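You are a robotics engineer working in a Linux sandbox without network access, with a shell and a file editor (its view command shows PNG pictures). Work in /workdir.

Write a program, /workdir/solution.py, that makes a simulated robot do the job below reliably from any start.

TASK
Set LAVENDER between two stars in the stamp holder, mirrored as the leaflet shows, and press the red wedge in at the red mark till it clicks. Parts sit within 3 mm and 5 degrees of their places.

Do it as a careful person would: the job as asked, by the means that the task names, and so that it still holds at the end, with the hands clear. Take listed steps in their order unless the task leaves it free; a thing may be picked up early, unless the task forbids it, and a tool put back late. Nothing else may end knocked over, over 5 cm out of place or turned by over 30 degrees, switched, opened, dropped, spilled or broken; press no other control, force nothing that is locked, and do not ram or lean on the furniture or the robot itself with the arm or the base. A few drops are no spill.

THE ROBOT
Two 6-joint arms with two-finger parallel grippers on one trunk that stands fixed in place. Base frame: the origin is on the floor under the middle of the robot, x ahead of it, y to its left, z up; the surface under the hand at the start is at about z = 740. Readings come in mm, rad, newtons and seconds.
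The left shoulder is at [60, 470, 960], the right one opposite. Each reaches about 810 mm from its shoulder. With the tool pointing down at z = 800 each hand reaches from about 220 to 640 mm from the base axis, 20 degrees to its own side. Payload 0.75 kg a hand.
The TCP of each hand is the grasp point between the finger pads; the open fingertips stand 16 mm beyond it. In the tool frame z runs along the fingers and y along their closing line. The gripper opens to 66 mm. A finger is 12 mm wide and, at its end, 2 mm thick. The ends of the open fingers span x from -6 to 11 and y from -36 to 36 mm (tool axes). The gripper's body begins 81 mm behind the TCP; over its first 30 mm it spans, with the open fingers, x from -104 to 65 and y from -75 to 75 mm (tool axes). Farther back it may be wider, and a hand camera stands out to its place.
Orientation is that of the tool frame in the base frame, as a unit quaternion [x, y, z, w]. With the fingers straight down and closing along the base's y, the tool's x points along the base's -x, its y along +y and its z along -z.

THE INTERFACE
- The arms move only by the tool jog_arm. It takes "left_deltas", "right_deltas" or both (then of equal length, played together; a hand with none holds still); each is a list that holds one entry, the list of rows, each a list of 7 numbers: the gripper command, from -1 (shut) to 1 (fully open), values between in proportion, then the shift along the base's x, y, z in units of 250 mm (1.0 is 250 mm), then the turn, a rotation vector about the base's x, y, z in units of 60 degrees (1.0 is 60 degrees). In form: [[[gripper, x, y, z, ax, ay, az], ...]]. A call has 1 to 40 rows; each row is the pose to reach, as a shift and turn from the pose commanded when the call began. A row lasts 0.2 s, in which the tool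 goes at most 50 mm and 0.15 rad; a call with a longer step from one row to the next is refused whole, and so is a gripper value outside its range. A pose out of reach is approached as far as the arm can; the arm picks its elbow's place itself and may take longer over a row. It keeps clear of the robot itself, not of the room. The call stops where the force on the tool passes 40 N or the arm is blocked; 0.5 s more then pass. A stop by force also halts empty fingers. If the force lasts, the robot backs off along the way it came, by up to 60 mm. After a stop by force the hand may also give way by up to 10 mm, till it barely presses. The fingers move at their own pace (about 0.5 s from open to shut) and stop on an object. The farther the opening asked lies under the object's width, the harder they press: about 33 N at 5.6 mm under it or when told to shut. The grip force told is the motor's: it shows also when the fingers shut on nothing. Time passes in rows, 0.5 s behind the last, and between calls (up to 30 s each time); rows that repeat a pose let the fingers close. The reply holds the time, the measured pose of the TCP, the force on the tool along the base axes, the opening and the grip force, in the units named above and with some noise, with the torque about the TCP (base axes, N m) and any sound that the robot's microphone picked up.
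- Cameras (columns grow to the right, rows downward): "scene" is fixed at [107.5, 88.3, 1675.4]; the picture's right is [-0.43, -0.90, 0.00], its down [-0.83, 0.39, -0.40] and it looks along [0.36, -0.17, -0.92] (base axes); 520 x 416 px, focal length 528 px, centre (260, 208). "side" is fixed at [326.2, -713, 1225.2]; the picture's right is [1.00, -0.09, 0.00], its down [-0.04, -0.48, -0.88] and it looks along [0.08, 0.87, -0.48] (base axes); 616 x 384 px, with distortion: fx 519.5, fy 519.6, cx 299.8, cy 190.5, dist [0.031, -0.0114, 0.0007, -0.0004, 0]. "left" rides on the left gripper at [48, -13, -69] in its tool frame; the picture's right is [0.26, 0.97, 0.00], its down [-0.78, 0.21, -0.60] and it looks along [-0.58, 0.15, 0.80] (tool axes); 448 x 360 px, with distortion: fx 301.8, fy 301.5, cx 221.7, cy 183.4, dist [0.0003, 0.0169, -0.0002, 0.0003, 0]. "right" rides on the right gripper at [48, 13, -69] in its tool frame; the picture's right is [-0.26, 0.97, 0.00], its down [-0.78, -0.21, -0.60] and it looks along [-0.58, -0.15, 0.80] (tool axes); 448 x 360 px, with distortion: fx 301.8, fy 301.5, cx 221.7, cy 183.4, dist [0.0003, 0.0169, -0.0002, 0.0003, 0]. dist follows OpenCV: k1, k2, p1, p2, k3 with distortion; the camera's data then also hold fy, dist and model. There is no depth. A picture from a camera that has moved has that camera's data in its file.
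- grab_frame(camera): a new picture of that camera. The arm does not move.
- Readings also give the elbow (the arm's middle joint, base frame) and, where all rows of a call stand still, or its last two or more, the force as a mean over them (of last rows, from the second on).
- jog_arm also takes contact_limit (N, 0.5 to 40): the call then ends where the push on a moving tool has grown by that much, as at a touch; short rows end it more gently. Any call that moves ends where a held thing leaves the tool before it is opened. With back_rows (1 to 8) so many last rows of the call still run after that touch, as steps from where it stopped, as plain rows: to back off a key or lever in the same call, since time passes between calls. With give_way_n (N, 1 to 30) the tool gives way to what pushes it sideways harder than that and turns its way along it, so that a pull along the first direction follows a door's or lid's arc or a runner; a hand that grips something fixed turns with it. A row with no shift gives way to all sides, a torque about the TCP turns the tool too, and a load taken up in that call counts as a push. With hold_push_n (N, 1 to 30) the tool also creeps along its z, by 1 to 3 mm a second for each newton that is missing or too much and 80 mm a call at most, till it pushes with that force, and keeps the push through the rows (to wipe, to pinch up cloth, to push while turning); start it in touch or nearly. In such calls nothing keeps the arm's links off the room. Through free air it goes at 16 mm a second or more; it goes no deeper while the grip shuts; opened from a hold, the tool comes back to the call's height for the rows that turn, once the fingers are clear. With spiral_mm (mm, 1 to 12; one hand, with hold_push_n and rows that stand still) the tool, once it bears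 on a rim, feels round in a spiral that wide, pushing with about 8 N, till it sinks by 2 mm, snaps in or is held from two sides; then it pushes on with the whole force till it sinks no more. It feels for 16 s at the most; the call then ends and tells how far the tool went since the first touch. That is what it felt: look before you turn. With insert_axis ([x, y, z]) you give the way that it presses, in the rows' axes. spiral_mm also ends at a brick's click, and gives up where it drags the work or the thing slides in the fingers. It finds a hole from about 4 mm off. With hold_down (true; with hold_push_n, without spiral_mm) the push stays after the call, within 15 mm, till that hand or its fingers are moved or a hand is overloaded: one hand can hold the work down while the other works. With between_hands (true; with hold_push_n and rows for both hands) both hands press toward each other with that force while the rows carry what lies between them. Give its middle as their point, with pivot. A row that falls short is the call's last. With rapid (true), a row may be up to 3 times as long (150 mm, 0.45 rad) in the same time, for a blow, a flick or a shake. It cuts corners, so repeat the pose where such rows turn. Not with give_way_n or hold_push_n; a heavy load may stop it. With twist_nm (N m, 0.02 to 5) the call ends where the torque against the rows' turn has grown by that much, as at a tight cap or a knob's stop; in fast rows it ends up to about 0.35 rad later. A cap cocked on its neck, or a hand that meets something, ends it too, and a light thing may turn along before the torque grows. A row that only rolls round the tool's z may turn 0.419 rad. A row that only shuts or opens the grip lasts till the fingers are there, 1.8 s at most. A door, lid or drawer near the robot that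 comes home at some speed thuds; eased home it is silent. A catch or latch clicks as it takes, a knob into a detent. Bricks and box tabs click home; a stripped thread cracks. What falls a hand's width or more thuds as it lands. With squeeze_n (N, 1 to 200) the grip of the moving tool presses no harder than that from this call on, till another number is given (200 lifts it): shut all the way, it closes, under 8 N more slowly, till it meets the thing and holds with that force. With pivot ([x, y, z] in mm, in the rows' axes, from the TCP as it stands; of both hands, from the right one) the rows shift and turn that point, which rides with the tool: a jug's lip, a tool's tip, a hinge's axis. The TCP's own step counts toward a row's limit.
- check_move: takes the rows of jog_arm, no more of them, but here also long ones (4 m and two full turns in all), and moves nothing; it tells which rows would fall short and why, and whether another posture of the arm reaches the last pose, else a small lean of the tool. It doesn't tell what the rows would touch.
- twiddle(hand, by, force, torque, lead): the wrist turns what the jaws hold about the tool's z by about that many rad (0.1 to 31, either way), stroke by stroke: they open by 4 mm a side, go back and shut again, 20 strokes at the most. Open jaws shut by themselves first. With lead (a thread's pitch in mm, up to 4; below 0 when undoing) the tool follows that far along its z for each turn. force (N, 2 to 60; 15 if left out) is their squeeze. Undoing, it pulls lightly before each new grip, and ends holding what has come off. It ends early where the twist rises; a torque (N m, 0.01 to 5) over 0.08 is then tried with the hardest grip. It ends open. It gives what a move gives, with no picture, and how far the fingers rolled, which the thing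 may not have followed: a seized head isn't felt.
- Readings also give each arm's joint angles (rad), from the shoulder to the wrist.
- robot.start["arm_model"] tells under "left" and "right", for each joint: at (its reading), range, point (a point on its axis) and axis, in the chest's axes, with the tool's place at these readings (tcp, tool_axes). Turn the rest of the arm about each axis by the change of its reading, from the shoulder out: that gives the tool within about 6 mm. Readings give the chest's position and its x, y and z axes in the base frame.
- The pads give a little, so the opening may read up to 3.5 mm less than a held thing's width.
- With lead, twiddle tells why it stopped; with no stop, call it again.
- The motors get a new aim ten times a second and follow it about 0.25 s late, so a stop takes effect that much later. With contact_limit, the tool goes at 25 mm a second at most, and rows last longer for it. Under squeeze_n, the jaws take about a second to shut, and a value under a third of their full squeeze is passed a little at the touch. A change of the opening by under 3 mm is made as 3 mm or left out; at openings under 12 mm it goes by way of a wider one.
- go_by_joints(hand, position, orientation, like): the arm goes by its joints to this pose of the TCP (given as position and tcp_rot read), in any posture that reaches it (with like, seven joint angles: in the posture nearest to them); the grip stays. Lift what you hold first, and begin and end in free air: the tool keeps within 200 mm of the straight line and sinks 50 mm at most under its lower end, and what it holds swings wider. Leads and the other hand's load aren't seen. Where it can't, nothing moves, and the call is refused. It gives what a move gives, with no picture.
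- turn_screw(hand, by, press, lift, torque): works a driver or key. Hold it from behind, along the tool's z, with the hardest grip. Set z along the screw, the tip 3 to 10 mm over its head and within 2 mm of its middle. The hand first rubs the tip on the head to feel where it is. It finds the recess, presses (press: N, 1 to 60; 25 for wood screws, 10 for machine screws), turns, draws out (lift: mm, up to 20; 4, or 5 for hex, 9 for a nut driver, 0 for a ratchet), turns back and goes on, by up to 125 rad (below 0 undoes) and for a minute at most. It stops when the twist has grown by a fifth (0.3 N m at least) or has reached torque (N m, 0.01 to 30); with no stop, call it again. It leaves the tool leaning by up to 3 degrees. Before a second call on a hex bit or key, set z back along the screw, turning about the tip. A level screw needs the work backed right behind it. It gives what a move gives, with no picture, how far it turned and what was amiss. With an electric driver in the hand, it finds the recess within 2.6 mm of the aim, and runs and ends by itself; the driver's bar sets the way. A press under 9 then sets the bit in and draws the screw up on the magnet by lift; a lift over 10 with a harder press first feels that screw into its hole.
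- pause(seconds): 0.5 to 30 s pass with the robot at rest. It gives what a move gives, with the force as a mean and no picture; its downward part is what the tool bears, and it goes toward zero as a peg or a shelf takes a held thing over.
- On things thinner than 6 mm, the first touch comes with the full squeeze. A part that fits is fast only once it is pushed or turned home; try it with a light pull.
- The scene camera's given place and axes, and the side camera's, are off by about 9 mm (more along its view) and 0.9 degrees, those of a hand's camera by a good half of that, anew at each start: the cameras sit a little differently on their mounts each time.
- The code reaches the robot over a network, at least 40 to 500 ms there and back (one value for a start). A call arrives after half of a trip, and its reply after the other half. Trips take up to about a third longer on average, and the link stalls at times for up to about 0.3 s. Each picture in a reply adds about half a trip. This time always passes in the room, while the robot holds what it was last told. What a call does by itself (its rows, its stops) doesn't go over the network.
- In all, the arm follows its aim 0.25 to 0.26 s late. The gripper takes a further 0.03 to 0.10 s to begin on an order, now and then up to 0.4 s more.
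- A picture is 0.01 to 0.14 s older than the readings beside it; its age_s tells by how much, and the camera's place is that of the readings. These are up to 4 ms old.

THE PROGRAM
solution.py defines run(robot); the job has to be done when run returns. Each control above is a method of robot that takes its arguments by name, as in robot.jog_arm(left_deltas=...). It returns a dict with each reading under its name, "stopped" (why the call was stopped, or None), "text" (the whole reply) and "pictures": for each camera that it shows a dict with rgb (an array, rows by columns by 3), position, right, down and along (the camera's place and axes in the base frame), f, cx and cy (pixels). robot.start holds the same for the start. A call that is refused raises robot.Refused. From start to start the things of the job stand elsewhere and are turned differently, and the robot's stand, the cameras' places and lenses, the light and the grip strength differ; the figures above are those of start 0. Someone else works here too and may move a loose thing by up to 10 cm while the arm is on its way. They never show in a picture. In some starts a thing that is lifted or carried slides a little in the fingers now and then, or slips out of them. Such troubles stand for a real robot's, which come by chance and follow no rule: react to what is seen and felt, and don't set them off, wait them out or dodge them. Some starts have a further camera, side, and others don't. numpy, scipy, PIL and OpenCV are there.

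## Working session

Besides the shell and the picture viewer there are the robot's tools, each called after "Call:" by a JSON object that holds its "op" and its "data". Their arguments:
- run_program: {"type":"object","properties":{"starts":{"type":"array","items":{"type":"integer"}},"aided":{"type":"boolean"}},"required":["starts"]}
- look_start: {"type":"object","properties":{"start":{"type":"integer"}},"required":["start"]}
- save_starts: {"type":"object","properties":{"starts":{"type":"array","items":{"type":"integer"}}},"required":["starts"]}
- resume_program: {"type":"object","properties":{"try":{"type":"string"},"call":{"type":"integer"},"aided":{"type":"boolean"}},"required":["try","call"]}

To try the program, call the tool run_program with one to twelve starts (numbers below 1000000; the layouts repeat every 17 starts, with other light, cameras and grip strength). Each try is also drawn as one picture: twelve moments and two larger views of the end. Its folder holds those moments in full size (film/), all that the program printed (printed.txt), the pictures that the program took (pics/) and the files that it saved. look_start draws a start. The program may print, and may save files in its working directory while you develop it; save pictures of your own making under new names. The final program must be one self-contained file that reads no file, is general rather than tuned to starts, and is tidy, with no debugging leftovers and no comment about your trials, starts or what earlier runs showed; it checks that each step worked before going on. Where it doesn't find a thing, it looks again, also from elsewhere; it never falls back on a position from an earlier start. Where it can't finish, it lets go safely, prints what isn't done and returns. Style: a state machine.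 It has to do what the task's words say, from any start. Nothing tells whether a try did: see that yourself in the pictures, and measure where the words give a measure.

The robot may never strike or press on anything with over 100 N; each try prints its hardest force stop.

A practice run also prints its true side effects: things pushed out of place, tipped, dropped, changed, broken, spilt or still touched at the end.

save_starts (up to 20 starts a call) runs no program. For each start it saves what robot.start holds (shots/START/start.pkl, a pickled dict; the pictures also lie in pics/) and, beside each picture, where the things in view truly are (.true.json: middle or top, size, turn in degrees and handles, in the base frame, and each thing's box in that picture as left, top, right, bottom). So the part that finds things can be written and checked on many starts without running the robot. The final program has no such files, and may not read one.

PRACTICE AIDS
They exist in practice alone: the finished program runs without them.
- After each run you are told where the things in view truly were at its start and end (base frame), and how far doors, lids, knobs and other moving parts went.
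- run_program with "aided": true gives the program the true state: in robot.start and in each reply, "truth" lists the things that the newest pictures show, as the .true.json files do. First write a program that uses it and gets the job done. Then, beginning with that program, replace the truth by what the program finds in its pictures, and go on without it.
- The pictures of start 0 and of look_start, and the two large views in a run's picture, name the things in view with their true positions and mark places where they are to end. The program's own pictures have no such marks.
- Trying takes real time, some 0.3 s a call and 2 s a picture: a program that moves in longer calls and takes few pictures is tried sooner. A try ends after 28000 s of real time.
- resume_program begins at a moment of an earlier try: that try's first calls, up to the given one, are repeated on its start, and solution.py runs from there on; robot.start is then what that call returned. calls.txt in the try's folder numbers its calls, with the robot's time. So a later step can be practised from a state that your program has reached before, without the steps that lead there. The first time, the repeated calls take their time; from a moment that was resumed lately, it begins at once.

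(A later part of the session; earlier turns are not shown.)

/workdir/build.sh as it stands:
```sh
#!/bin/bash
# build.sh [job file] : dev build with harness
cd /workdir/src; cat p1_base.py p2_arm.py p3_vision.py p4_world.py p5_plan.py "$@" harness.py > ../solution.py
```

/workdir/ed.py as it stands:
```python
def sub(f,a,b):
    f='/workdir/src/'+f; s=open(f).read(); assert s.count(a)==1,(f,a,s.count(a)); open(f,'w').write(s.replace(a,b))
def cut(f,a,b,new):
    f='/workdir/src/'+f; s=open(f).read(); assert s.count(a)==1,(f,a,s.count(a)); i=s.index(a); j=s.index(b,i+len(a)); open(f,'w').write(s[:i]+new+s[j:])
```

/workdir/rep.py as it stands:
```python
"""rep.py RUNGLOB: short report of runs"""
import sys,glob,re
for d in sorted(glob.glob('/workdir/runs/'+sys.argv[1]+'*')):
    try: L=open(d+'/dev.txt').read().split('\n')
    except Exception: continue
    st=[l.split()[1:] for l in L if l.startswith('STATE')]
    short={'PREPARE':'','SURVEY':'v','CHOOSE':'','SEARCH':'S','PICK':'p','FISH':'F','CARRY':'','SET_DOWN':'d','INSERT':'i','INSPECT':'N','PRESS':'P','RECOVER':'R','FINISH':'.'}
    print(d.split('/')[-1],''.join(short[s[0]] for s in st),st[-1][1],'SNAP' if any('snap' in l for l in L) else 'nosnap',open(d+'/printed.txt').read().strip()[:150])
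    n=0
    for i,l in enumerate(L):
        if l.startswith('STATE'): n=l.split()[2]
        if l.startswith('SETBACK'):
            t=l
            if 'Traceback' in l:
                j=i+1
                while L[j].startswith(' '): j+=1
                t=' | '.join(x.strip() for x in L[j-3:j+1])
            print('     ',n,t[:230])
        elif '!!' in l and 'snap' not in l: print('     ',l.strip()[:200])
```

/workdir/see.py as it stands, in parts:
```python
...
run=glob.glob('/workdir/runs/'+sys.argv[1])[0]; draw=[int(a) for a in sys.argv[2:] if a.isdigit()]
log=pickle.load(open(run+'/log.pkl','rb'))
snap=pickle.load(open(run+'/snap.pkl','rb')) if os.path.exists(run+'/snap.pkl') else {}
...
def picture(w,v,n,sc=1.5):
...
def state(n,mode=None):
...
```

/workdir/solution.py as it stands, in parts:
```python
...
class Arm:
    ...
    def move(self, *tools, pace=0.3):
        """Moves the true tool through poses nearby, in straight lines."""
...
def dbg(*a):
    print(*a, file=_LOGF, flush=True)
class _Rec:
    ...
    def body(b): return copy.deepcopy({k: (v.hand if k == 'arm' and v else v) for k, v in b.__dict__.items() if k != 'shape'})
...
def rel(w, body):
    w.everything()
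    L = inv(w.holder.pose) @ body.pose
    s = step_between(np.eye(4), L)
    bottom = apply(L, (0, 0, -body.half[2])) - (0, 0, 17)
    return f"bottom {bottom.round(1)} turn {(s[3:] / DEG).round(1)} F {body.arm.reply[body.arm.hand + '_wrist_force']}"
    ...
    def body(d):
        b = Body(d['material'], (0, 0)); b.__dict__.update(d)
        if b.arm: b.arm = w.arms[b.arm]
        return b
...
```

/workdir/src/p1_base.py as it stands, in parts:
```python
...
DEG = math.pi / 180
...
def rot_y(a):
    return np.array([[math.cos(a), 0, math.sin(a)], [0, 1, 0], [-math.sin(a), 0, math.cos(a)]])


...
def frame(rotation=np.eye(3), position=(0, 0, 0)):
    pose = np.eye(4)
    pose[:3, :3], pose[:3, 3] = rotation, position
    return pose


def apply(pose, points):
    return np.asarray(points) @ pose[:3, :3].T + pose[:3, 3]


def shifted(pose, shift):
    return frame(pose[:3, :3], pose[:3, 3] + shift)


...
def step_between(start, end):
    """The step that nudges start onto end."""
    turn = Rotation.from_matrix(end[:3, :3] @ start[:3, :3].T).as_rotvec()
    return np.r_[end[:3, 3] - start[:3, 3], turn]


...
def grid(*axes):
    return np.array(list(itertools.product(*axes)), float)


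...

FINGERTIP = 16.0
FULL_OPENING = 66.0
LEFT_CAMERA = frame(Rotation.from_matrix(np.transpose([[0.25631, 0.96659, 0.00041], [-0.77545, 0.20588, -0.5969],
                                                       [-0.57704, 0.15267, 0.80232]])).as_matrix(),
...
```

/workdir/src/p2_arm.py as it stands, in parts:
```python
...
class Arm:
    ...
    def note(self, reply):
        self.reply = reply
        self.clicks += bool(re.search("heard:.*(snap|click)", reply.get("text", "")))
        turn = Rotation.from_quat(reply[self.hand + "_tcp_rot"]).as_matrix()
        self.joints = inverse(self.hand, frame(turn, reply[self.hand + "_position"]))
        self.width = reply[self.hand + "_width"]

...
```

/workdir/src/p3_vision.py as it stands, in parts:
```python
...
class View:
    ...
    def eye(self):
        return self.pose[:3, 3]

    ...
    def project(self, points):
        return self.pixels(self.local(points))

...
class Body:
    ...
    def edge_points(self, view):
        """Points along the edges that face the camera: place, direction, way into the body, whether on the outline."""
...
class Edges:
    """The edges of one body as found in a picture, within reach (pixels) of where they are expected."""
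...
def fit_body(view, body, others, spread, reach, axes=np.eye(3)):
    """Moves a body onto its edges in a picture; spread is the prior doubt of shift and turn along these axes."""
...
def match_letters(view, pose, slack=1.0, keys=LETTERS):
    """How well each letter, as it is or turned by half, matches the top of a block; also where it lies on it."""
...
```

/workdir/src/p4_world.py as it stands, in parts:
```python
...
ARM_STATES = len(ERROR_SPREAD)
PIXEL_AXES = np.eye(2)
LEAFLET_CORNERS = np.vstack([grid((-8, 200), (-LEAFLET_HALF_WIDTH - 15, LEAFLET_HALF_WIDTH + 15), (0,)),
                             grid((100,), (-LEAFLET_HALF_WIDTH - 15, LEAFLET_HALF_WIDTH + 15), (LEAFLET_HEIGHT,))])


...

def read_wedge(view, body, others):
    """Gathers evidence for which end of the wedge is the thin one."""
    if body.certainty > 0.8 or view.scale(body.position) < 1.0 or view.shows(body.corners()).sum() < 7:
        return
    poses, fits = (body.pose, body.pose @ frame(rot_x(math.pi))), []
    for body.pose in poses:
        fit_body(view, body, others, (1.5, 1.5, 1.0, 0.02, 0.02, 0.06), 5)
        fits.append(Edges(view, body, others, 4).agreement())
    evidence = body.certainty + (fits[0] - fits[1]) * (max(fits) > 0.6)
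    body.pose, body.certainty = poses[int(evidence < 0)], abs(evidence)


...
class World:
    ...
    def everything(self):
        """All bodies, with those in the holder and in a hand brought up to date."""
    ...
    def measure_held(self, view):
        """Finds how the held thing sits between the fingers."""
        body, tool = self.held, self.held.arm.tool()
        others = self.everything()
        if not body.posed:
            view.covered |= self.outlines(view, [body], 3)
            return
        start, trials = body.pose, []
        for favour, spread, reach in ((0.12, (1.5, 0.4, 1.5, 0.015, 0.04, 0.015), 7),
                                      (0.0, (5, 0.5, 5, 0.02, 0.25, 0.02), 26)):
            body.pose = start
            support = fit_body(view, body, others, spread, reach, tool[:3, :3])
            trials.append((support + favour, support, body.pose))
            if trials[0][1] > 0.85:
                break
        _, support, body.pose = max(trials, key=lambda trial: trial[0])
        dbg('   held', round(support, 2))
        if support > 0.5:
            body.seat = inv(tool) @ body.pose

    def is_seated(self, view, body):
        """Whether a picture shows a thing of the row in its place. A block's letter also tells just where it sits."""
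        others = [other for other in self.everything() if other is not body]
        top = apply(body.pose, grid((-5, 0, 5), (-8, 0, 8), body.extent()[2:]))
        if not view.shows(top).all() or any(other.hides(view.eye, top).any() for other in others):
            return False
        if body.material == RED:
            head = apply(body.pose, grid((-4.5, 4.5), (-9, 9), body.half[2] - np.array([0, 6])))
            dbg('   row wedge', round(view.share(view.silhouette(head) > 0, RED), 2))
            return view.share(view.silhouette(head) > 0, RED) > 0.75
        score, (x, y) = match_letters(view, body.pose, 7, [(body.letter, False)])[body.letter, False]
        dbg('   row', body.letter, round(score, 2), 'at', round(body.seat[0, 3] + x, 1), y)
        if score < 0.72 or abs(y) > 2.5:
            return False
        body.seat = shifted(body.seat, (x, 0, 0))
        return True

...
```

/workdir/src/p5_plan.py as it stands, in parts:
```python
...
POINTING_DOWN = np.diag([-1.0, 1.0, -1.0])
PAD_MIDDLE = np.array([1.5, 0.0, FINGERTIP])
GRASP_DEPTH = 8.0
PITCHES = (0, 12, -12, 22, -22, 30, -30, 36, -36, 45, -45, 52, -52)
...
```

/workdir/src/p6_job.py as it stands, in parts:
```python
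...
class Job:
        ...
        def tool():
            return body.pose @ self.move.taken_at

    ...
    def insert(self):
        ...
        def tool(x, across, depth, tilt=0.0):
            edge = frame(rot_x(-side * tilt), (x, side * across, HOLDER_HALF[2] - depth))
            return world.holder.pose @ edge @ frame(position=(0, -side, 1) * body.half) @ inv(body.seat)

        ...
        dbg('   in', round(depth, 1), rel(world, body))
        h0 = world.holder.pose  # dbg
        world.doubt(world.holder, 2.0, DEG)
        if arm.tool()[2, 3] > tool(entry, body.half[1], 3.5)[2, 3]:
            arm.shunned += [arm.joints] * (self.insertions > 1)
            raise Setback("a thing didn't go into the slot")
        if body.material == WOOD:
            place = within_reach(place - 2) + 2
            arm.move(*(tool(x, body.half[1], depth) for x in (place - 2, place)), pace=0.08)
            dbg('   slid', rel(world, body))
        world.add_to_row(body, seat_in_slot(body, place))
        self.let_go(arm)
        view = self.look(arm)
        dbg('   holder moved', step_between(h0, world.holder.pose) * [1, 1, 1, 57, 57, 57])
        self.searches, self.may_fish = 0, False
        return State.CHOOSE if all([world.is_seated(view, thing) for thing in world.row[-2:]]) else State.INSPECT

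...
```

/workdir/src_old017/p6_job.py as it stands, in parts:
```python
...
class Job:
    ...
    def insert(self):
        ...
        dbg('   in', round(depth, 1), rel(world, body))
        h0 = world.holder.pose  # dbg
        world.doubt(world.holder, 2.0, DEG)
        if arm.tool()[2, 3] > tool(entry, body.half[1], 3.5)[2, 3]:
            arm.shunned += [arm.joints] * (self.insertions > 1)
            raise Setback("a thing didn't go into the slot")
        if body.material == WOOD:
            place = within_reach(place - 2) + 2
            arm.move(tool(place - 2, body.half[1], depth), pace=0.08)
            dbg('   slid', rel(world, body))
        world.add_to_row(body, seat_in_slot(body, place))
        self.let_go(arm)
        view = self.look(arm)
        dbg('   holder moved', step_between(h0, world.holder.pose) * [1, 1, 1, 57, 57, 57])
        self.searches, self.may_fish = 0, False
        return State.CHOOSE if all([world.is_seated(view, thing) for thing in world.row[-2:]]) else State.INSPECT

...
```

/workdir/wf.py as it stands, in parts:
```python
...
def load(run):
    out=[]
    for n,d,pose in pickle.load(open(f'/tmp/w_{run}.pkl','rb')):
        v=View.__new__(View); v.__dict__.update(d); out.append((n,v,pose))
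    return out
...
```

```bash
cd /workdir && cat > /tmp/e.py <<'E'
import sys; sys.path.insert(0,'/workdir')
from ed import *
sub('p6_job.py','''            arm.move(*(tool(x, body.half[1], depth) for x in (place - 2, place)), pace=0.08)
            dbg('   slid', rel(world, body))
''','''            arm.move(tool(place - 2, body.half[1], depth), pace=0.08)
            dbg('   slid', rel(world, body))
            # A block that is let go while it presses on its neighbour may spring over.
            eased = (inv(world.holder.pose) @ arm.tool() @ body.seat)[0, 3] + 1
            arm.move(tool(eased, body.half[1], depth), pace=0.08)
            dbg('   eased', rel(world, body))
''')
E
python /tmp/e.py && ./build.sh p6_job.py && python -c "import ast;ast.parse(open('solution.py').read())" && grep -n "143\|^14[0-9]" runs/017_start0/calls.txt | head
```

```text
140:140 272.4 s jog_arm
141:141 274.3 s jog_arm
142:142 275.5 s pause
143:143 275.7 s grab_frame
144:144 281.1 s jog_arm
145:145 283.0 s jog_arm
146:146 288.2 s jog_arm
147:147 289.6 s jog_arm
148:148 290.7 s pause
149:149 290.9 s grab_frame
```

Call:
{"op": "resume_program", "data": {"try": "017_start0", "call": 143}}

```text
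start 0: the program ran to its end; ended at 1592 s after 680 calls; force stops 0; side effects: none; picture: runs/018_start0/film.png
truly, at the start (base frame, mm): stamp holder middle [530.0, 2.0, 757.0], turned -80.0 degrees; star block middle [438.0, -52.0, 754.0], turned 51.0 degrees; letter r block middle [620.0, -69.0, 754.0], turned 168.0 degrees; letter e block middle [473.0, -149.0, 754.0], turned 131.0 degrees; letter d block middle [305.0, 257.0, 754.0], turned 131.0 degrees; letter n block middle [359.0, -213.0, 754.0], turned 34.0 degrees; letter e block middle [407.0, 17.0, 754.0], turned 56.0 degrees; letter v block middle [349.0, 52.0, 754.0], turned -79.0 degrees; letter a block middle [522.0, 242.0, 754.0], turned 146.0 degrees; letter l block middle [355.0, -149.0, 754.0], turned 16.0 degrees; star block middle [433.0, 274.0, 754.0], turned 109.0 degrees; locking wedge middle [340.0, -51.0, 746.0], turned 31.0 degrees; letter t block middle [450.0, -195.0, 754.0], turned 2.0 degrees; letter p block middle [445.0, 100.0, 754.0], turned -81.0 degrees; letter m block middle [450.0, 195.0, 754.0], turned -173.0 degrees
truly, at the end (base frame, mm): stamp holder middle [552.0, -42.0, 757.0], turned -78.0 degrees; star block middle [535.0, 35.0, 776.0], turned -78.0 degrees; letter r block middle [539.0, 19.0, 776.0], turned -78.0 degrees; letter e block middle [473.0, -149.0, 754.0], turned 131.0 degrees; letter d block middle [345.0, 398.0, 748.0], turned 1.0 degrees; letter n block middle [359.0, -213.0, 754.0], turned 34.0 degrees; letter e block middle [543.0, 2.0, 776.0], turned -79.0 degrees; letter v block middle [349.0, 52.0, 754.0], turned -79.0 degrees; letter a block middle [522.0, 242.0, 754.0], turned 146.0 degrees; letter l block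 middle [355.0, -149.0, 754.0], turned 16.0 degrees; star block middle [312.0, 6.0, 748.0], turned -149.0 degrees; locking wedge middle [340.0, -51.0, 746.0], turned 31.0 degrees
Not done: 3 of 10 blocks are set and the wedge hasn't clicked; the slot is out of reach.
```

```bash
cd /workdir && python rep.py 018; grep -vE "^  look|^   held|^   row|^MAP" runs/018_start0/dev.txt | cut -c1-200 | head -150
```

```text
018_start0 vpdpiRNdNFRNFdNFdNpipdpdpipdpipiRNiRNdpiRNiRNdpiRNiRNdpiRNiRNdpiRNiRNdpiR. 675 nosnap Not done: 3 of 10 blocks are set and the wedge hasn't clicked; the slot is out of reach.
      91 SETBACK a thing didn't go into the slot
      128 SETBACK the fingers didn't get hold of a stray part
      386 SETBACK the slot is out of reach
      401 SETBACK the slot is out of reach
      447 SETBACK the slot is out of reach
      463 SETBACK the slot is out of reach
      502 SETBACK the slot is out of reach
      518 SETBACK the slot is out of reach
      557 SETBACK the slot is out of reach
      573 SETBACK the slot is out of reach
      612 SETBACK the slot is out of reach
      628 SETBACK the slot is out of reach
      667 SETBACK the slot is out of reach
STATE PREPARE 1
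  scan 6 n 0 -> 13
STATE SURVEY 7
STATE CHOOSE 34
MOVE * [437. -60. 753.] right 0 cost 12.5 to [ 370. -100.  753.]
STATE PICK 54
   pick miss [-0.53  0.52 -1.1 ]
STATE CARRY 67
STATE SET_DOWN 67
   set down miss [-0.48  1.14 -1.15  0.31 -0.04 -0.08]
STATE CHOOSE 77
MOVE * [369. -99. 753.] left 30 cost 7.2 to [547.  22. 775.]
STATE PICK 77
   pick miss [ 0.14 -0.9   0.4 ]
STATE CARRY 91
STATE INSERT 91
    bottom [-71.9   6.3  28.4] turn [ 9.  -0.2  0.2] F [0.2, -0.7, 2.1]
    bottom [-66.9   5.1  17. ] turn [ 9.6 -1.1  0.1] F [-5.9, 4.6, 7.9]
   again bottom [-66.5   5.1  16.9] turn [ 9.5 -1.2  0.3] F [-4.5, 2.7, 9.3]
   in 10.4 bottom [-58.2   4.4  14.6] turn [ 1.5 -2.5 -0. ] F [-4.1, 0.2, 9.7]
SETBACK a thing didn't go into the slot
STATE RECOVER 100
  scan 102 n 12 -> 12
STATE INSPECT 103
   inspected 0 views 2 strays [array([-81.,   6.,  27.]), array([-47.,  -5.,  27.]), array([-80.,  -0.,  27.]), array([-40.,  -3.,  27.])]
STATE CARRY 111
STATE SET_DOWN 111
   set down miss [ 0.7   2.4  -0.03  0.45  0.21  0.12]
STATE INSPECT 122
   inspected 0 views 1 strays [array([-82.,   3.,  27.]), array([-48.,  -7.,  27.])]
STATE FISH 128
   grab right [-46.34  -5.91  22.  ] [ 0.58  0.1  -0.81] [ 0.16 -0.99  0.  ]
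SETBACK the fingers didn't get hold of a stray part
STATE RECOVER 138
  scan 142 n 13 -> 13
STATE INSPECT 143
   inspected 0 views 1 strays [array([-54.,  -4.,  27.])]
STATE FISH 147
   grab right [-33.92  -0.76  22.  ] [ 0.49  0.08 -0.87] [ 0.16 -0.99  0.  ]
STATE CARRY 161
STATE SET_DOWN 161
   set down miss [ 1.5  -0.2   2.24  0.08 -0.43 -0.07]
STATE INSPECT 170
   inspected 0 views 2 strays [array([-68.,  -5.,  27.]), array([-65.,  -2.,  27.])]
STATE FISH 177
   grab left [-68.55  -5.32  22.  ] [ 0.08 -0.49 -0.87] [-0.99 -0.17  0.  ]
STATE CARRY 192
STATE SET_DOWN 192
   set down miss [ 0.18 -1.    4.39 -0.36  0.04 -0.07]
STATE INSPECT 201
   inspected 0 views 2 strays []
STATE CHOOSE 210
MOVE * [331. 123. 753.] left 22 cost 4.5 to [539.  21. 775.]
STATE PICK 223
   pick miss [-0.78 -0.5   0.74]
STATE CARRY 234
STATE INSERT 234
    bottom [-70.3   4.2  27.3] turn [ 9.6 -0.4 -0. ] F [0.9, -1.0, 2.4]
    bottom [-71.4   3.8   6. ] turn [ 8.8 -0.2  0.2] F [1.6, -0.8, 2.3]
   in 11.5 bottom [-70.6  -0.5 -12.7] turn [-0.1  0.3 -0.3] F [-11.0, 7.9, -0.2]
   slid bottom [-79.5  -0.7 -11. ] turn [-0.1  0.   0.1] F [11.5, -10.4, -2.6]
   eased bottom [-79.   -0.7 -11.7] turn [-0.   0.4 -0.5] F [-8.5, 6.6, 0.9]
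   holder moved [-0.75  0.36  0.    0.    0.    0.14]
STATE CHOOSE 249
MOVE None [430. -81. 748.] right -52 cost 8.0 to [ 390. -300.  753.]
STATE PICK 249
   pick miss [0.6  0.58 0.97]
STATE CARRY 263
STATE SET_DOWN 263
   set down miss [-1.59  1.18  0.68  0.55  0.27  0.14]
STATE CHOOSE 273
MOVE R [ 387. -299.  753.] right 0 cost 12.6 to [ 370. -100.  753.]
STATE PICK 277
   pick miss [ 0.23 -0.1   0.76]
STATE CARRY 288
STATE SET_DOWN 288
   set down miss [-0.78 -0.34 -1.   -0.08  0.29 -0.02]
STATE CHOOSE 298
MOVE R [369. -98. 753.] left 30 cost 7.3 to [541.   6. 775.]
STATE PICK 298
   pick miss [-0.83  0.35 -1.13]
STATE CARRY 312
STATE INSERT 312
    bottom [-57.2   4.9  25. ] turn [8.6 1.  0.6] F [0.2, -0.2, 0.6]
    bottom [-54.2   2.5   4.7] turn [8.4 0.  0.3] F [0.8, -0.3, 1.9]
   in 10.7 bottom [-54.5  -0.3 -12.1] turn [-0.   0.5  0. ] F [-10.2, 7.3, 1.6]
   slid bottom [-64.2  -1.3 -10.3] turn [-0.3  0.2 -0.1] F [11.4, -10.5, -3.6]
   eased bottom [-63.8  -0.4 -11.9] turn [ 0.   0.5 -0.1] F [-10.4, 7.1, 0.9]
   holder moved [-0.5   1.53  0.    0.    0.    0.13]
STATE CHOOSE 326
MOVE E [408.   9. 753.] left 30 cost 13.0 to [544.  -9. 775.]
STATE PICK 326
   pick miss [ 0.8  -1.17  0.38]
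STATE CARRY 338
STATE SET_DOWN 338
   set down miss [ 4.09 -2.28  8.24 -0.41 -0.86  0.35]
STATE CHOOSE 347
MOVE E [426.  -3. 753.] left 30 cost 7.9 to [545.  -9. 775.]
STATE PICK 347
   pick miss [-0.11 -1.01  1.01]
STATE CARRY 358
STATE INSERT 358
    bottom [-40.4   4.4  31.1] turn [9.2 0.1 0.2] F [1.5, -0.8, 2.1]
    bottom [-40.1   2.6   5.4] turn [8.8 0.1 0.2] F [-0.4, 0.2, 2.1]
   in 10.2 bottom [-39.7  -0.7 -10. ] turn [-0.   0.1  0.3] F [-10.1, 7.9, 1.7]
   slid bottom [-47.6  -0.6  -9.4] turn [-0.4 -0.1  0. ] F [12.1, -9.9, -2.6]
   eased bottom [-45.3   0.2  -9.4] turn [ 0.1 -0.5  0.1] F [-2.2, 2.1, 1.3]
   holder moved [-0.32  0.12  0.    0.    0.   -0.04]
STATE CHOOSE 374
MOVE D [307. 251. 753.] left 36 cost 11.4 to [548. -25. 775.]
STATE PICK 374
   pick miss [ 0.34 -0.14  0.28]
STATE CARRY 386
STATE INSERT 386
    bottom [-24.3   3.5  30.3] turn [ 9.  -0.1  0.2] F [1.3, -1.4, 1.9]
SETBACK the slot is out of reach
STATE RECOVER 390
  scan 392 n 10 -> 11
STATE INSPECT 393
   inspected 3 views 2 strays []
STATE CARRY 401
STATE INSERT 401
    bottom [-23.6  -0.1  28.2] turn [ 8.6 -0.8 -0.1] F [-3.7, 2.6, 1.7]
SETBACK the slot is out of reach
STATE RECOVER 406
  scan 408 n 11 -> 11
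STATE INSPECT 409
   inspected 3 views 2 strays []
STATE CARRY 417
STATE SET_DOWN 417
   set down miss [ 0.7  -0.36  1.44  0.11 -0.54 -0.36]
STATE CHOOSE 429
MOVE D [431.  -0. 753.] left 36 cost 11.4 to [548. -25. 775.]
STATE PICK 436
   pick miss [ 0.62  1.16 -0.58]
STATE CARRY 447
STATE INSERT 447
    bottom [-22.6   5.   31.8] turn [ 9.  -1.1  0.5] F [0.4, -0.8, 2.1]
SETBACK the slot is out of reach
STATE RECOVER 452
  scan 454 n 11 -> 11
STATE INSPECT 455
   inspected 3 views 2 strays []
STATE CARRY 463
STATE INSERT 463
    bottom [-28.2  -0.5  24.3] turn [ 8.3 -0.1 -0.1] F [-7.8, 6.4, 1.2]
SETBACK the slot is out of reach
STATE RECOVER 468
  scan 470 n 11 -> 11
STATE INSPECT 471
```

```bash
cd /workdir && grep -B3 -A22 "STATE PICK 326" runs/018_start0/dev.txt | cut -c1-250; grep -A3 "scan 392" runs/018_start0/dev.txt; grep -A1 "STATE CHOOSE 429" runs/018_start0/dev.txt | cut -c1-300;  python see.py 018_start0 131 151 160 341 346 392
```

```text
STATE CHOOSE 326
MAP H(553,-51) D(306,251,0.58) V(350,45,0.11) M(452,188,0.16) W(339,-59,lying,0.81) E(408,9,0.35) P(446,92,0.22) A(525,234,0.11) L(354,-157,0.48) N(358,-222,0.21) T(449,-205,0.61) E(472,-159,0.37)
MOVE E [408.   9. 753.] left 30 cost 13.0 to [544.  -9. 775.]
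STATE PICK 326
  look 329 left corr [-0.2  0.2 -0. ] [-0.2  0.3 -0.3] sup H1.0 W1.0 E1.0 n 12
  look 332 left corr [ 0.   0.1 -0.1] [-0. -0.  0.] sup H1.0 W1.0 E1.0 n 12
   pick miss [ 0.8  -1.17  0.38]
   held 0.95
  look 337 left corr [-0.  -0.1 -0. ] [-0.  0.  0.] sup H1.0 W1.0 n 11
STATE CARRY 338
STATE SET_DOWN 338
   held 0.93
  look 340 left corr [ 0.1 -0.3  0.5] [ 0.1 -0.2  0.2] sup P0.8 n 11
   set down miss [ 4.09 -2.28  8.24 -0.41 -0.86  0.35]
  look 346 left corr [ 0.8  0.  -0.1] [ 0.   0.1 -0.1] sup W1.0 P0.9 E1.0 n 12
STATE CHOOSE 347
MAP H(554,-51) D(307,251,0.58) V(351,45,0.11) M(453,188,0.16) W(340,-59,lying,0.81) P(447,92,0.22) A(526,234,0.11) L(354,-157,0.48) N(358,-222,0.21) T(450,-205,0.61) E(473,-159,0.37) E(426,-3,0.53)
MOVE E [426.  -3. 753.] left 30 cost 7.9 to [545.  -9. 775.]
STATE PICK 347
  look 349 left corr [-0.   0.2 -0.2] [-0.1 -0.1 -0.2] sup W1.0 E1.0 n 12
  look 352 left corr [ 0.2 -0.3 -0.2] [0. 0. 0.] sup W1.0 E1.0 n 12
   pick miss [-0.11 -1.01  1.01]
   held 0.79
  look 357 left corr [-0.1  0.1  0.1] [0.  0.  0.1] sup P0.8 n 11
STATE CARRY 358
STATE INSERT 358
  scan 392 n 10 -> 11
STATE INSPECT 393
  look 397 right corr [-2.4 -0.2  2. ] [0.2 0.2 0. ] sup H1.0 n 11
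   row R 0.93 at -65.8 0.25
STATE CHOOSE 429
  look 432 left corr [-0.9  0.3  0.5] [ 0.  -0.1  0.2] sup H1.0 V1.0 W1.0 L0.9 N0.9 T0.8 E1.0 ?1.0 n 12Traceback (most recent call last):
  File "/workdir/see.py", line 53, in <module>
    w,v=state(n)
        ~~~~~^^^
  File "/workdir/see.py", line 40, in state
    cam=log[n][1]['camera']; r=Mock(n)
        ~~~~~~~~~^^^^^^^^^^
KeyError: 'camera'
```

```bash
cd /workdir && grep -E "look 1[2-9][0-9]" runs/018_start0/dev.txt | cut -c1-30 | tr '\n' ' '; cat > /tmp/a.py <<'E'
import sys
sys.argv=['x','018_start0']
exec(open('/workdir/see.py').read())
w,v=state(340)
arm=w.arms['left']; seat=w.held.seat
for n in range(338,346):
    k,a,o=log[n]
    if k=='grab_frame': continue
    arm.note(o)
    L=arm.tool()@seat
    print(n,k,len(list(a.values())[0][0]) if k=='jog_arm' else '',o['clock'],L[:3,3],o['left_wrist_force'],o['left_width'],arm.joints, o['stopped'])
    if k=='jog_arm': print('    ',np.array(list(a.values())[0][0][-1][1:4])*250)
E
python /tmp/a.py; python see.py 018_start0 340 346 392
```

```text
  look 121 left corr [-0.2 -0.   look 127 right corr [-2.3  0   look 130 right corr [ 1.1 -1   look 134 right corr [ 1.7  1   look 146 right corr [-1.3 -0   look 149 right corr [ 0.4 -1   look 153 right corr [ 1.   1   look 160 right corr [-0.1  0   look 163 right corr [-0.7  0   look 169 right corr [ 0.4 -0   look 173 right corr [-2.5 -0   look 176 right corr [ 2.4 -0   look 179 right corr [-1.6 -1   look 185 left corr [ 1.  -0.   look 191 left corr [ 0.2 -0.   look 194 left corr [-1.1 -0. 338 jog_arm 10 920.6 [422.45  -0.5  791.92] [-0.4, 0.0, 2.1] 21.0 [-1.04  0.86  1.16  0.48  0.95  1.9 ] None
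     [ 23.49   6.24 -29.08]
339 pause  921.8 [422.67  -0.52 791.63] [1.4, -1.6, 1.6] 21.0 [-1.04  0.86  1.16  0.49  0.94  1.89] None
341 jog_arm 7 924.3 [431.32  -0.84 765.25] [-2.4, 3.3, 2.6] 21.0 [-1.03  0.92  1.14  0.51  0.89  1.87] None
     [ 11.09  -4.38 -22.92]
342 jog_arm 6 926.2 [434.09  -2.28 761.24] [-5.8, 8.1, 9.3] 21.0 [-1.03  0.93  1.13  0.52  0.89  1.86] None
     [ -4.15  -3.03 -12.13]
343 jog_arm 2 928.3 [434.31  -2.71 761.45] [0.2, -0.1, 0.5] 34.9 [-1.03  0.93  1.13  0.52  0.88  1.86] None
     [0. 0. 0.]
344 jog_arm 6 930.3 [434.46  -2.45 798.73] [0.2, 0.9, -3.7] 34.9 [-1.03  0.87  1.12  0.5   0.96  1.9 ] None
     [ 4.59 -4.23 64.32]
345 pause  931.5 [434.66  -2.87 799.04] [0.8, -0.3, -3.3] 34.9 [-1.03  0.87  1.12  0.5   0.96  1.9 ] None
```

View /workdir/v/a.png

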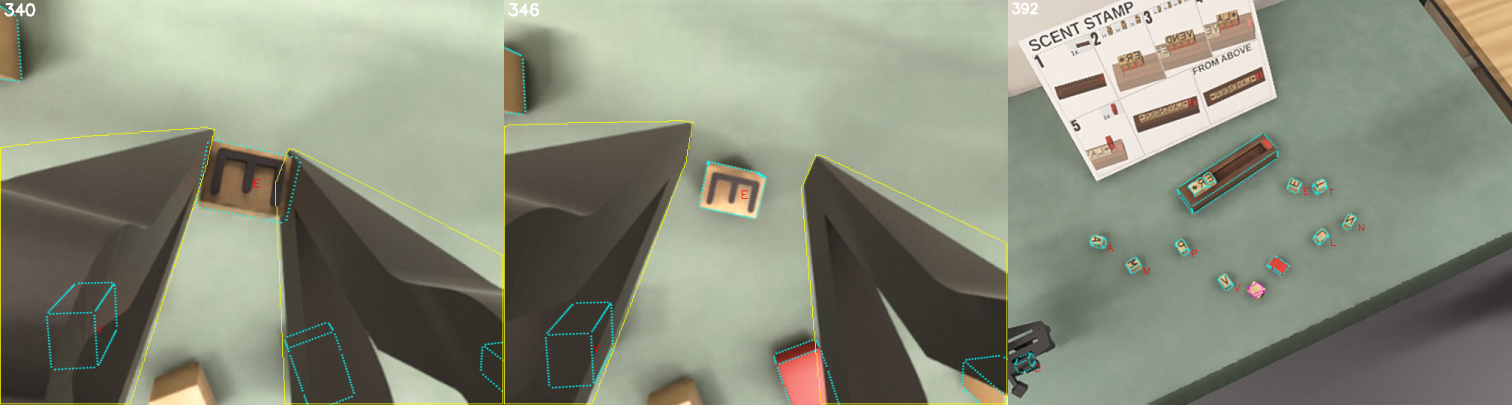

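```bash
cd /workdir && cat > /tmp/a.py <<'E'
import sys
sys.argv=['x','018_start0']
exec(open('/workdir/see.py').read())
ims=[]
for n in (337,340,357):
  for mode in ('before',None):
    w,v=state(n,mode)
    s=w.held.seat
    print(n,mode,s[:3,3],step_between(np.eye(4),s)[3:]/DEG)
    im=picture(w,v,n,4)
    base=cv2.resize(v.rgb[...,::-1].astype(np.uint8),None,fx=4,fy=4,interpolation=cv2.INTER_CUBIC)
    b=w.held
    for e in b.shape:
        p=v.project(apply(b.pose,e[:2]))*4+1.5
        cv2.line(base,tuple(p[0].astype(int)),tuple(p[1].astype(int)),(255,255,0),1)
    E=Edges(v,b,w.everything(),3)
    for p,wt in zip(E.pixels,E.weights): cv2.circle(base,tuple((p*4+1.5).astype(int)),2,(0,0,255) if wt else (255,0,0),-1)
    ims.append(base[380:880,620:1160])
cv2.imwrite('/workdir/v/a.png',np.vstack([np.hstack(ims[0::2]),np.hstack(ims[1::2])]))
E
python /tmp/a.py
```

```text
337 before [-5.75  0.   15.98] [-173.87    0.    -46.59]
337 None [-0.65 -0.24  9.8 ] [-175.44    3.25  -39.65]
340 before [-0.65 -0.24  9.8 ] [-175.44    3.25  -39.65]
340 None [-0.48 -0.33  9.96] [-175.37    3.05  -40.45]
357 before [-5.51  0.   16.21] [-173.87    0.    -46.59]
357 None [-5.95  0.19 16.94] [-173.82   -0.14  -46.36]
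```

View /workdir/v/a.png

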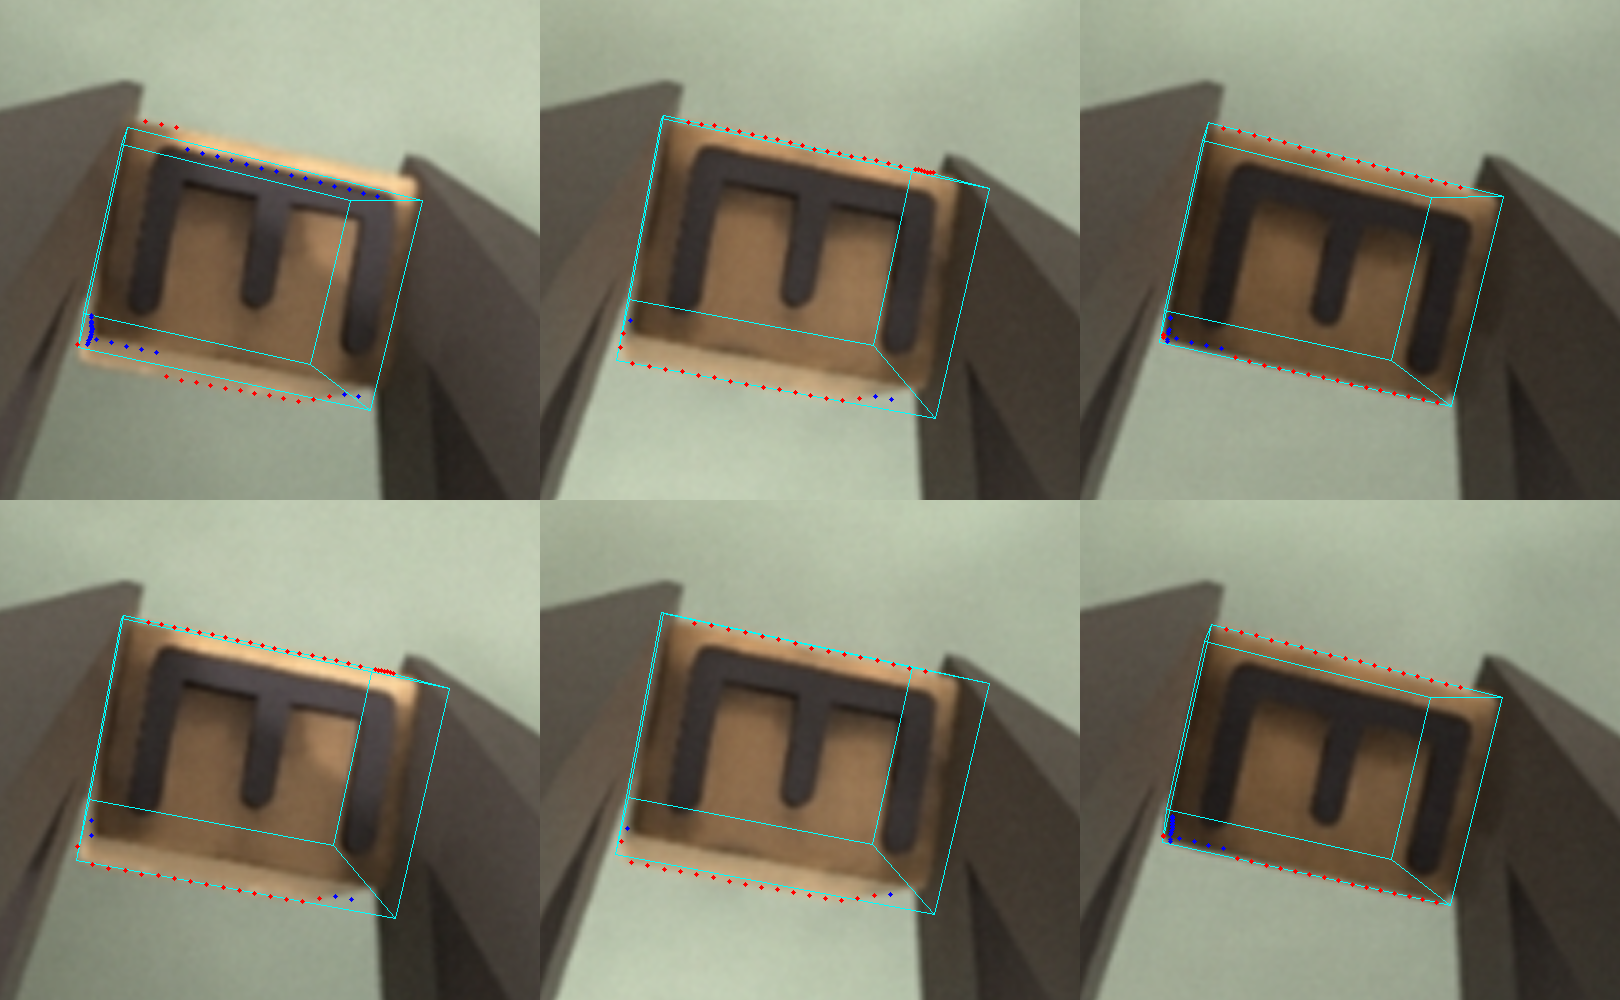

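```bash
cd /workdir && cat > hs.py <<'E'
"""hs.py RUNGLOB: seat changes measured in the runs"""
import sys,glob,pickle,numpy as np
from scipy.spatial.transform import Rotation as R
np.set_printoptions(precision=1,suppress=True)
tot=0;allv=[]
for d in sorted(sum((glob.glob('/workdir/runs/'+a+'*') for a in sys.argv[1:]),[])):
    try: snap=pickle.load(open(d+'/snap.pkl','rb'))
    except Exception: continue
    for n,(a,b,_) in snap.items():
        if a['held'] and b['held'] and a['held']['posed']:
            s0,s1=a['held']['seat'],b['held']['seat']
            dp=s1[:3,3]-s0[:3,3]; dr=np.degrees(R.from_matrix(s1[:3,:3]@s0[:3,:3].T).as_rotvec())
            if np.any(dp): tot+=1; allv.append(np.r_[dp,dr])
            if np.linalg.norm(dp)>2.2 or np.linalg.norm(dr)>3.5: print(d.split('/')[-1],n,a['held']['letter'],a['held']['material'],dp,dr)
print(tot,np.median(np.abs(allv),0),np.percentile(np.abs(allv),95,0))
E
python hs.py 015 016 017 018; nproc
```

```text
016_start0 263 E 1 [ 2.2 -0.2 -0.3] [-1.1 -1.3 -0.3]
016_start13 100 R 1 [-0.5  0.6  2.4] [-0.2  1.2  0.3]
016_start13 252 E 1 [ 1.5 -0.   2.9] [ 0.2  9.7 -0.1]
016_start5 239 N 1 [-0.8  0.   2.3] [ 0.5  0.4 -0.5]
016_start5 477 None 3 [-1.3  0.1  1.2] [ 1.1  5.5 -0.2]
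017_start0 103 R 1 [8.3 0.4 3.8] [-3.1  0.3  3.8]
017_start1 181 N 1 [ 4.8 -0.   1.6] [0.  3.9 1.8]
017_start11 408 L 1 [2.2 0.4 3.3] [-0.   1.   0.7]
017_start15 75 * 1 [-1.7  0.3  2.1] [-0.1 -1.7  0.4]
017_start15 383 L 1 [-1.1 -1.4 -1.5] [ 0.9 -0.5  0.3]
017_start15 386 L 1 [1.  1.3 1.7] [-0.9  0.5 -0.3]
017_start9 442 * 1 [-2.  -0.   0.8] [-0.1  0.  -0.1]
018_start0 262 None 1 [ 0.3 -0.4 -0.2] [-0.3  3.8 -1.2]
018_start0 337 E 1 [ 5.1 -0.2 -6.2] [ 0.6  4.5 -2. ]
380 [0.4 0.1 0.4 0.2 0.3 0.1] [1.3 0.7 1.4 0.7 1.3 0.6]
2
```

```bash
cd /workdir && cat > hv.py <<'E'
"""hv.py RUN:call ... [redo]: zoom on held thing, before (top) and after (bottom)"""
import sys
items=[a.split(':') for a in sys.argv[1:] if ':' in a]; flags=[a for a in sys.argv[1:] if ':' not in a]
sys.argv=['x',items[0][0]]
exec(open('/workdir/see.py').read())
ims=[]
for r,n in items:
  n=int(n); run=glob.glob('/workdir/runs/'+r)[0]; log=pickle.load(open(run+'/log.pkl','rb')); snap=pickle.load(open(run+'/snap.pkl','rb'))
  for mode in ('before','redo' if 'redo' in flags else None):
    w,v=state(n,mode)
    b=w.held; w.everything()
    print(r,n,mode,b.seat[:3,3],(math.atan2(b.seat[0,2],-b.seat[2,2])/DEG))
    base=cv2.resize(v.rgb[...,::-1].astype(np.uint8),None,fx=3,fy=3,interpolation=cv2.INTER_CUBIC)
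    if mode=='before': c=(v.project(b.position)*3).astype(int)
    P,_,_,_=b.edge_points(v)
    for p in v.project(apply(b.pose,P)): cv2.circle(base,tuple((p*3+1).astype(int)),1,(255,255,0),-1)
    im=base[c[1]-190:c[1]+190,c[0]-190:c[0]+190].copy(); cv2.putText(im,f'{r} {n}',(5,18),0,.55,(255,255,255),1); ims.append(im)
cv2.imwrite('/workdir/v/a.png',np.vstack([np.hstack(ims[0::2]),np.hstack(ims[1::2])]))
E
python hv.py 016_start13:252 017_start0:103 017_start1:181 017_start11:408
```

```text
016_start13 252 before [ 4.23 -0.16 19.29] -10.778048256084638
016_start13 252 None [ 5.71 -0.17 22.19] -20.487200569117896
017_start0 103 before [-2.36 -0.   21.28] 36.0
017_start0 103 None [ 5.94  0.42 25.1 ] 35.67819595318387
017_start1 181 before [-0.18 -0.   21.73] 36.0
017_start1 181 None [ 4.65 -0.   23.29] 32.089250155605
017_start11 408 before [ 2.14 -0.07 20.88] -30.983803199457444
017_start11 408 None [ 4.34  0.37 24.18] -32.01402061254158
```

View /workdir/v/a.png

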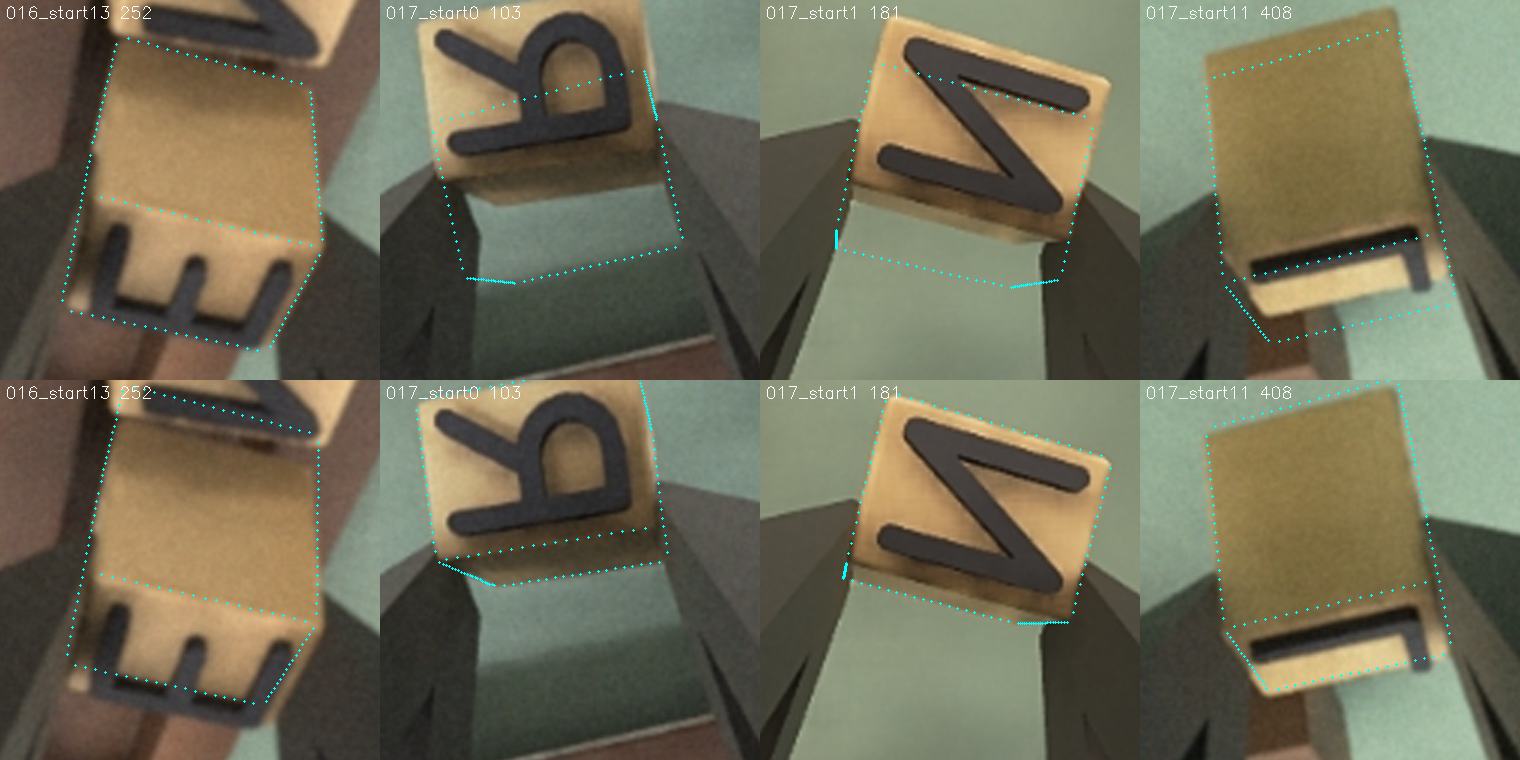

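```bash
cd /workdir && cat > /tmp/e.py <<'E'
import sys; sys.path.insert(0,'/workdir')
from ed import *
cut('p4_world.py','''        start, trials = body.pose, []
''','''    def is_seated''','''        seat, trials = body.seat, []
        for x, z, turn in SLIDES:
            body.pose = tool @ shifted(frame(position=PAD_MIDDLE) @ frame(rot_y(turn), -PAD_MIDDLE) @ seat, (x, 0, z))
            spread = (3, 0.4, 3, 0.015, 0.1, 0.015) if trials else (1.5, 0.4, 1.5, 0.015, 0.04, 0.015)
            support = fit_body(view, body, others, spread, 12 if trials else 7, tool[:3, :3])
            letter = letter_fit(view, body, 0.5)[0] if body.letter else support
            trials.append((support + letter - slide_between(seat, inv(tool) @ body.pose) / 12, support, body.pose, letter))
            if min(trials[0][1], trials[0][3]) > 0.85:
                break
        _, support, body.pose, letter = max(trials, key=lambda trial: trial[0])
        dbg('   held', len(trials), 'first', np.round([trials[0][1], trials[0][3]], 2), 'best', np.round([support, letter, slide_between(seat, inv(tool) @ body.pose)], 2))
        if support > 0.5:
            body.seat = inv(tool) @ body.pose

''')
sub('p4_world.py','''        score, (x, y) = match_letters(view, body.pose, 7, [(body.letter, False)])[body.letter, False]
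''','''        score, (x, y) = letter_fit(view, body, 7)
''')
sub('p4_world.py','''def read_wedge(''','''def letter_fit(view, body, slack):
    """How well a block's own letter matches its top, and how far it lies off the middle."""
    return match_letters(view, body.pose, slack, [(body.letter, False)])[body.letter, False]


def slide_between(seat, other):
    """How far a thing has slid in the fingers; 1 is the least that is surely not an error of measurement."""
    step = step_between(seat, other)
    return math.hypot(norm(step[:3]) / 3.5, norm(step[3:]) / (7 * DEG))


def read_wedge(''')
sub('p4_world.py','''PIXEL_AXES = np.eye(2)
''','''PIXEL_AXES = np.eye(2)
# Where to look for a held thing: shifted along the tool's x and z and turned between the pads.
SLIDES = [(0, 0, 0), *grid((-6, 0, 6), (-5, 0, 5), (-14 * DEG, 0, 14 * DEG))]
''')
sub('p5_plan.py','''PAD_MIDDLE = np.array([1.5, 0.0, FINGERTIP])
''','')
sub('p1_base.py','''FINGERTIP = 16.0
''','''FINGERTIP = 16.0
PAD_MIDDLE = np.array([1.5, 0.0, FINGERTIP])
''')
E
python /tmp/e.py && ./build.sh p6_job.py && cat > hm.py <<'E'
"""hm.py RUNS: rerun measure_held"""
import sys,time
runs=sys.argv[1:]
sys.argv=['x','017_start0']
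exec(open('/workdir/see.py').read())
last=[]
def dbg(*a): last[:]=a
stats=[]
for run in sorted(sum((glob.glob('/workdir/runs/'+a+'*') for a in runs),[])):
    log=pickle.load(open(run+'/log.pkl','rb')); snap=pickle.load(open(run+'/snap.pkl','rb'))
    for n,(a,b,_) in snap.items():
        if a['held'] and a['held']['posed'] and log[n][1]['camera']==a['held']['arm']:
            w,v=state(n,'before'); s0=w.held.seat.copy(); t=time.time(); w.measure_held(v); t=time.time()-t
            st=step_between(s0,w.held.seat); stats.append([last[1],*last[3],*last[5],t])
            if last[5][2]>0.75 or min(last[5][:2])<0.6: print(run.split('/')[-1]+':%d'%n,w.held.letter,*last[1:],st[:3].round(1),(st[3:]/DEG).round(1),flush=True)
stats=np.array(stats); print(len(stats),(stats[:,0]>1).mean(),np.percentile(stats,[5,25,50,95],axis=0))
E
time (python hm.py 016 018 > /tmp/h1.txt & python hm.py 017 > /tmp/h2.txt; wait); cat /tmp/h1.txt /tmp/h2.txt
```

```text
016_start0:218 D 28 first [0.84 0.71] best [0.96 0.73 0.79] [-0.5 -0.1 -1.5] [-0.3 -4.5  0.1]
016_start5:239 N 1 first [0.94 0.94] best [0.94 0.94 0.76] [0.2 0.  2.6] [ 0.5  0.2 -0.4]
018_start0:93 * 28 first [0.26 0.78] best [0.26 0.78 0.14] [0. 0. 0.] [0. 0. 0.]
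018_start0:96 * 28 first [0.26 0.8 ] best [0.26 0.81 0.21] [0. 0. 0.] [0. 0. 0.]
018_start0:317 R 28 first [0.8  0.75] best [0.91 0.72 0.99] [-1.3  0.2 -0.8] [-0.1 -6.2 -0.1]
018_start0:337 E 28 first [0.47 0.74] best [0.98 0.72 1.83] [-1.4 -0.2 -0.2] [  0.8 -12.4  -1.6]
018_start0:357 E 28 first [0.79 0.88] best [0.91 0.87 0.77] [-0.2  0.2  1.7] [ 0.1  4.1 -0.1]
018_start0:422 D 28 first [0.39 0.85] best [0.56 0.86 0.53] [-1.3 -0.3  1.1] [ 0.  -1.3 -0.3]
018_start0:484 D 28 first [0.38 0.87] best [0.59 0.86 1.42] [-0.2 -0.   3.1] [-0.1  7.8  0.1]
018_start0:501 D 28 first [0.37 0.87] best [0.74 0.85 1.62] [1.1 0.  2.9] [-0.1  9.5  0.1]
018_start0:539 D 28 first [0.4  0.86] best [0.61 0.85 1.45] [ 0.3 -0.   2.6] [ 0.1  8.7 -0.1]
018_start0:556 D 28 first [0.37 0.87] best [0.58 0.87 0.28] [ 0.2 -0.  -0.9] [ 0.2  0.3 -0.3]
018_start0:594 D 28 first [0.45 0.86] best [0.67 0.85 1.41] [-0.  -0.3  2.8] [-0.2  8.1 -0.2]
018_start0:649 D 28 first [0.51 0.88] best [0.51 0.88 0.48] [-1.2 -0.3  1.1] [ 0.  -0.7 -0.1]
018_start0:666 D 28 first [0.46 0.87] best [0.73 0.86 1.56] [0.6 0.2 2.8] [-0.   9.3  0.4]
173 0.4393063583815029 [[ 1.    0.46  0.69  0.66  0.7   0.05  0.02]
 [ 1.    0.79  0.83  0.87  0.84  0.13  0.02]
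 [ 1.    0.97  0.87  0.97  0.88  0.21  0.02]
 [28.    1.    0.97  1.    0.97  0.76  0.59]]
017_start0:79 * 28 first [0.93 0.83] best [1.   0.84 0.76] [-1.1  0.  -0. ] [-0.4 -4.8  0.1]
017_start0:103 R 28 first [0.18 0.09] best [1.   0.82 2.67] [8.3 0.5 3.6] [-2.8  0.5  3.5]
017_start1:181 N 28 first [ 0.24 -0.06] best [1.   0.88 1.56] [ 4.8 -0.   1.7] [-0.2  3.8  1.6]
017_start11:408 L 28 first [ 0.41 -0.42] best [0.93 0.88 1.01] [ 1.8 -0.1  3. ] [-0.   1.2  0.6]
017_start15:75 * 1 first [1.02 0.93] best [1.02 0.93 0.79] [-2.1  0.2  1.5] [-0.2 -1.5  0.3]
219 0.3561643835616438 [[ 1.    0.75  0.79  0.78  0.8   0.04  0.02]
 [ 1.    0.94  0.85  0.95  0.85  0.1   0.02]
 [ 1.    0.99  0.88  1.    0.88  0.18  0.02]
 [28.    1.    0.96  1.01  0.96  0.59  0.6 ]]
real	0m50.565s
user	1m36.559s
sys	0m0.267s
```

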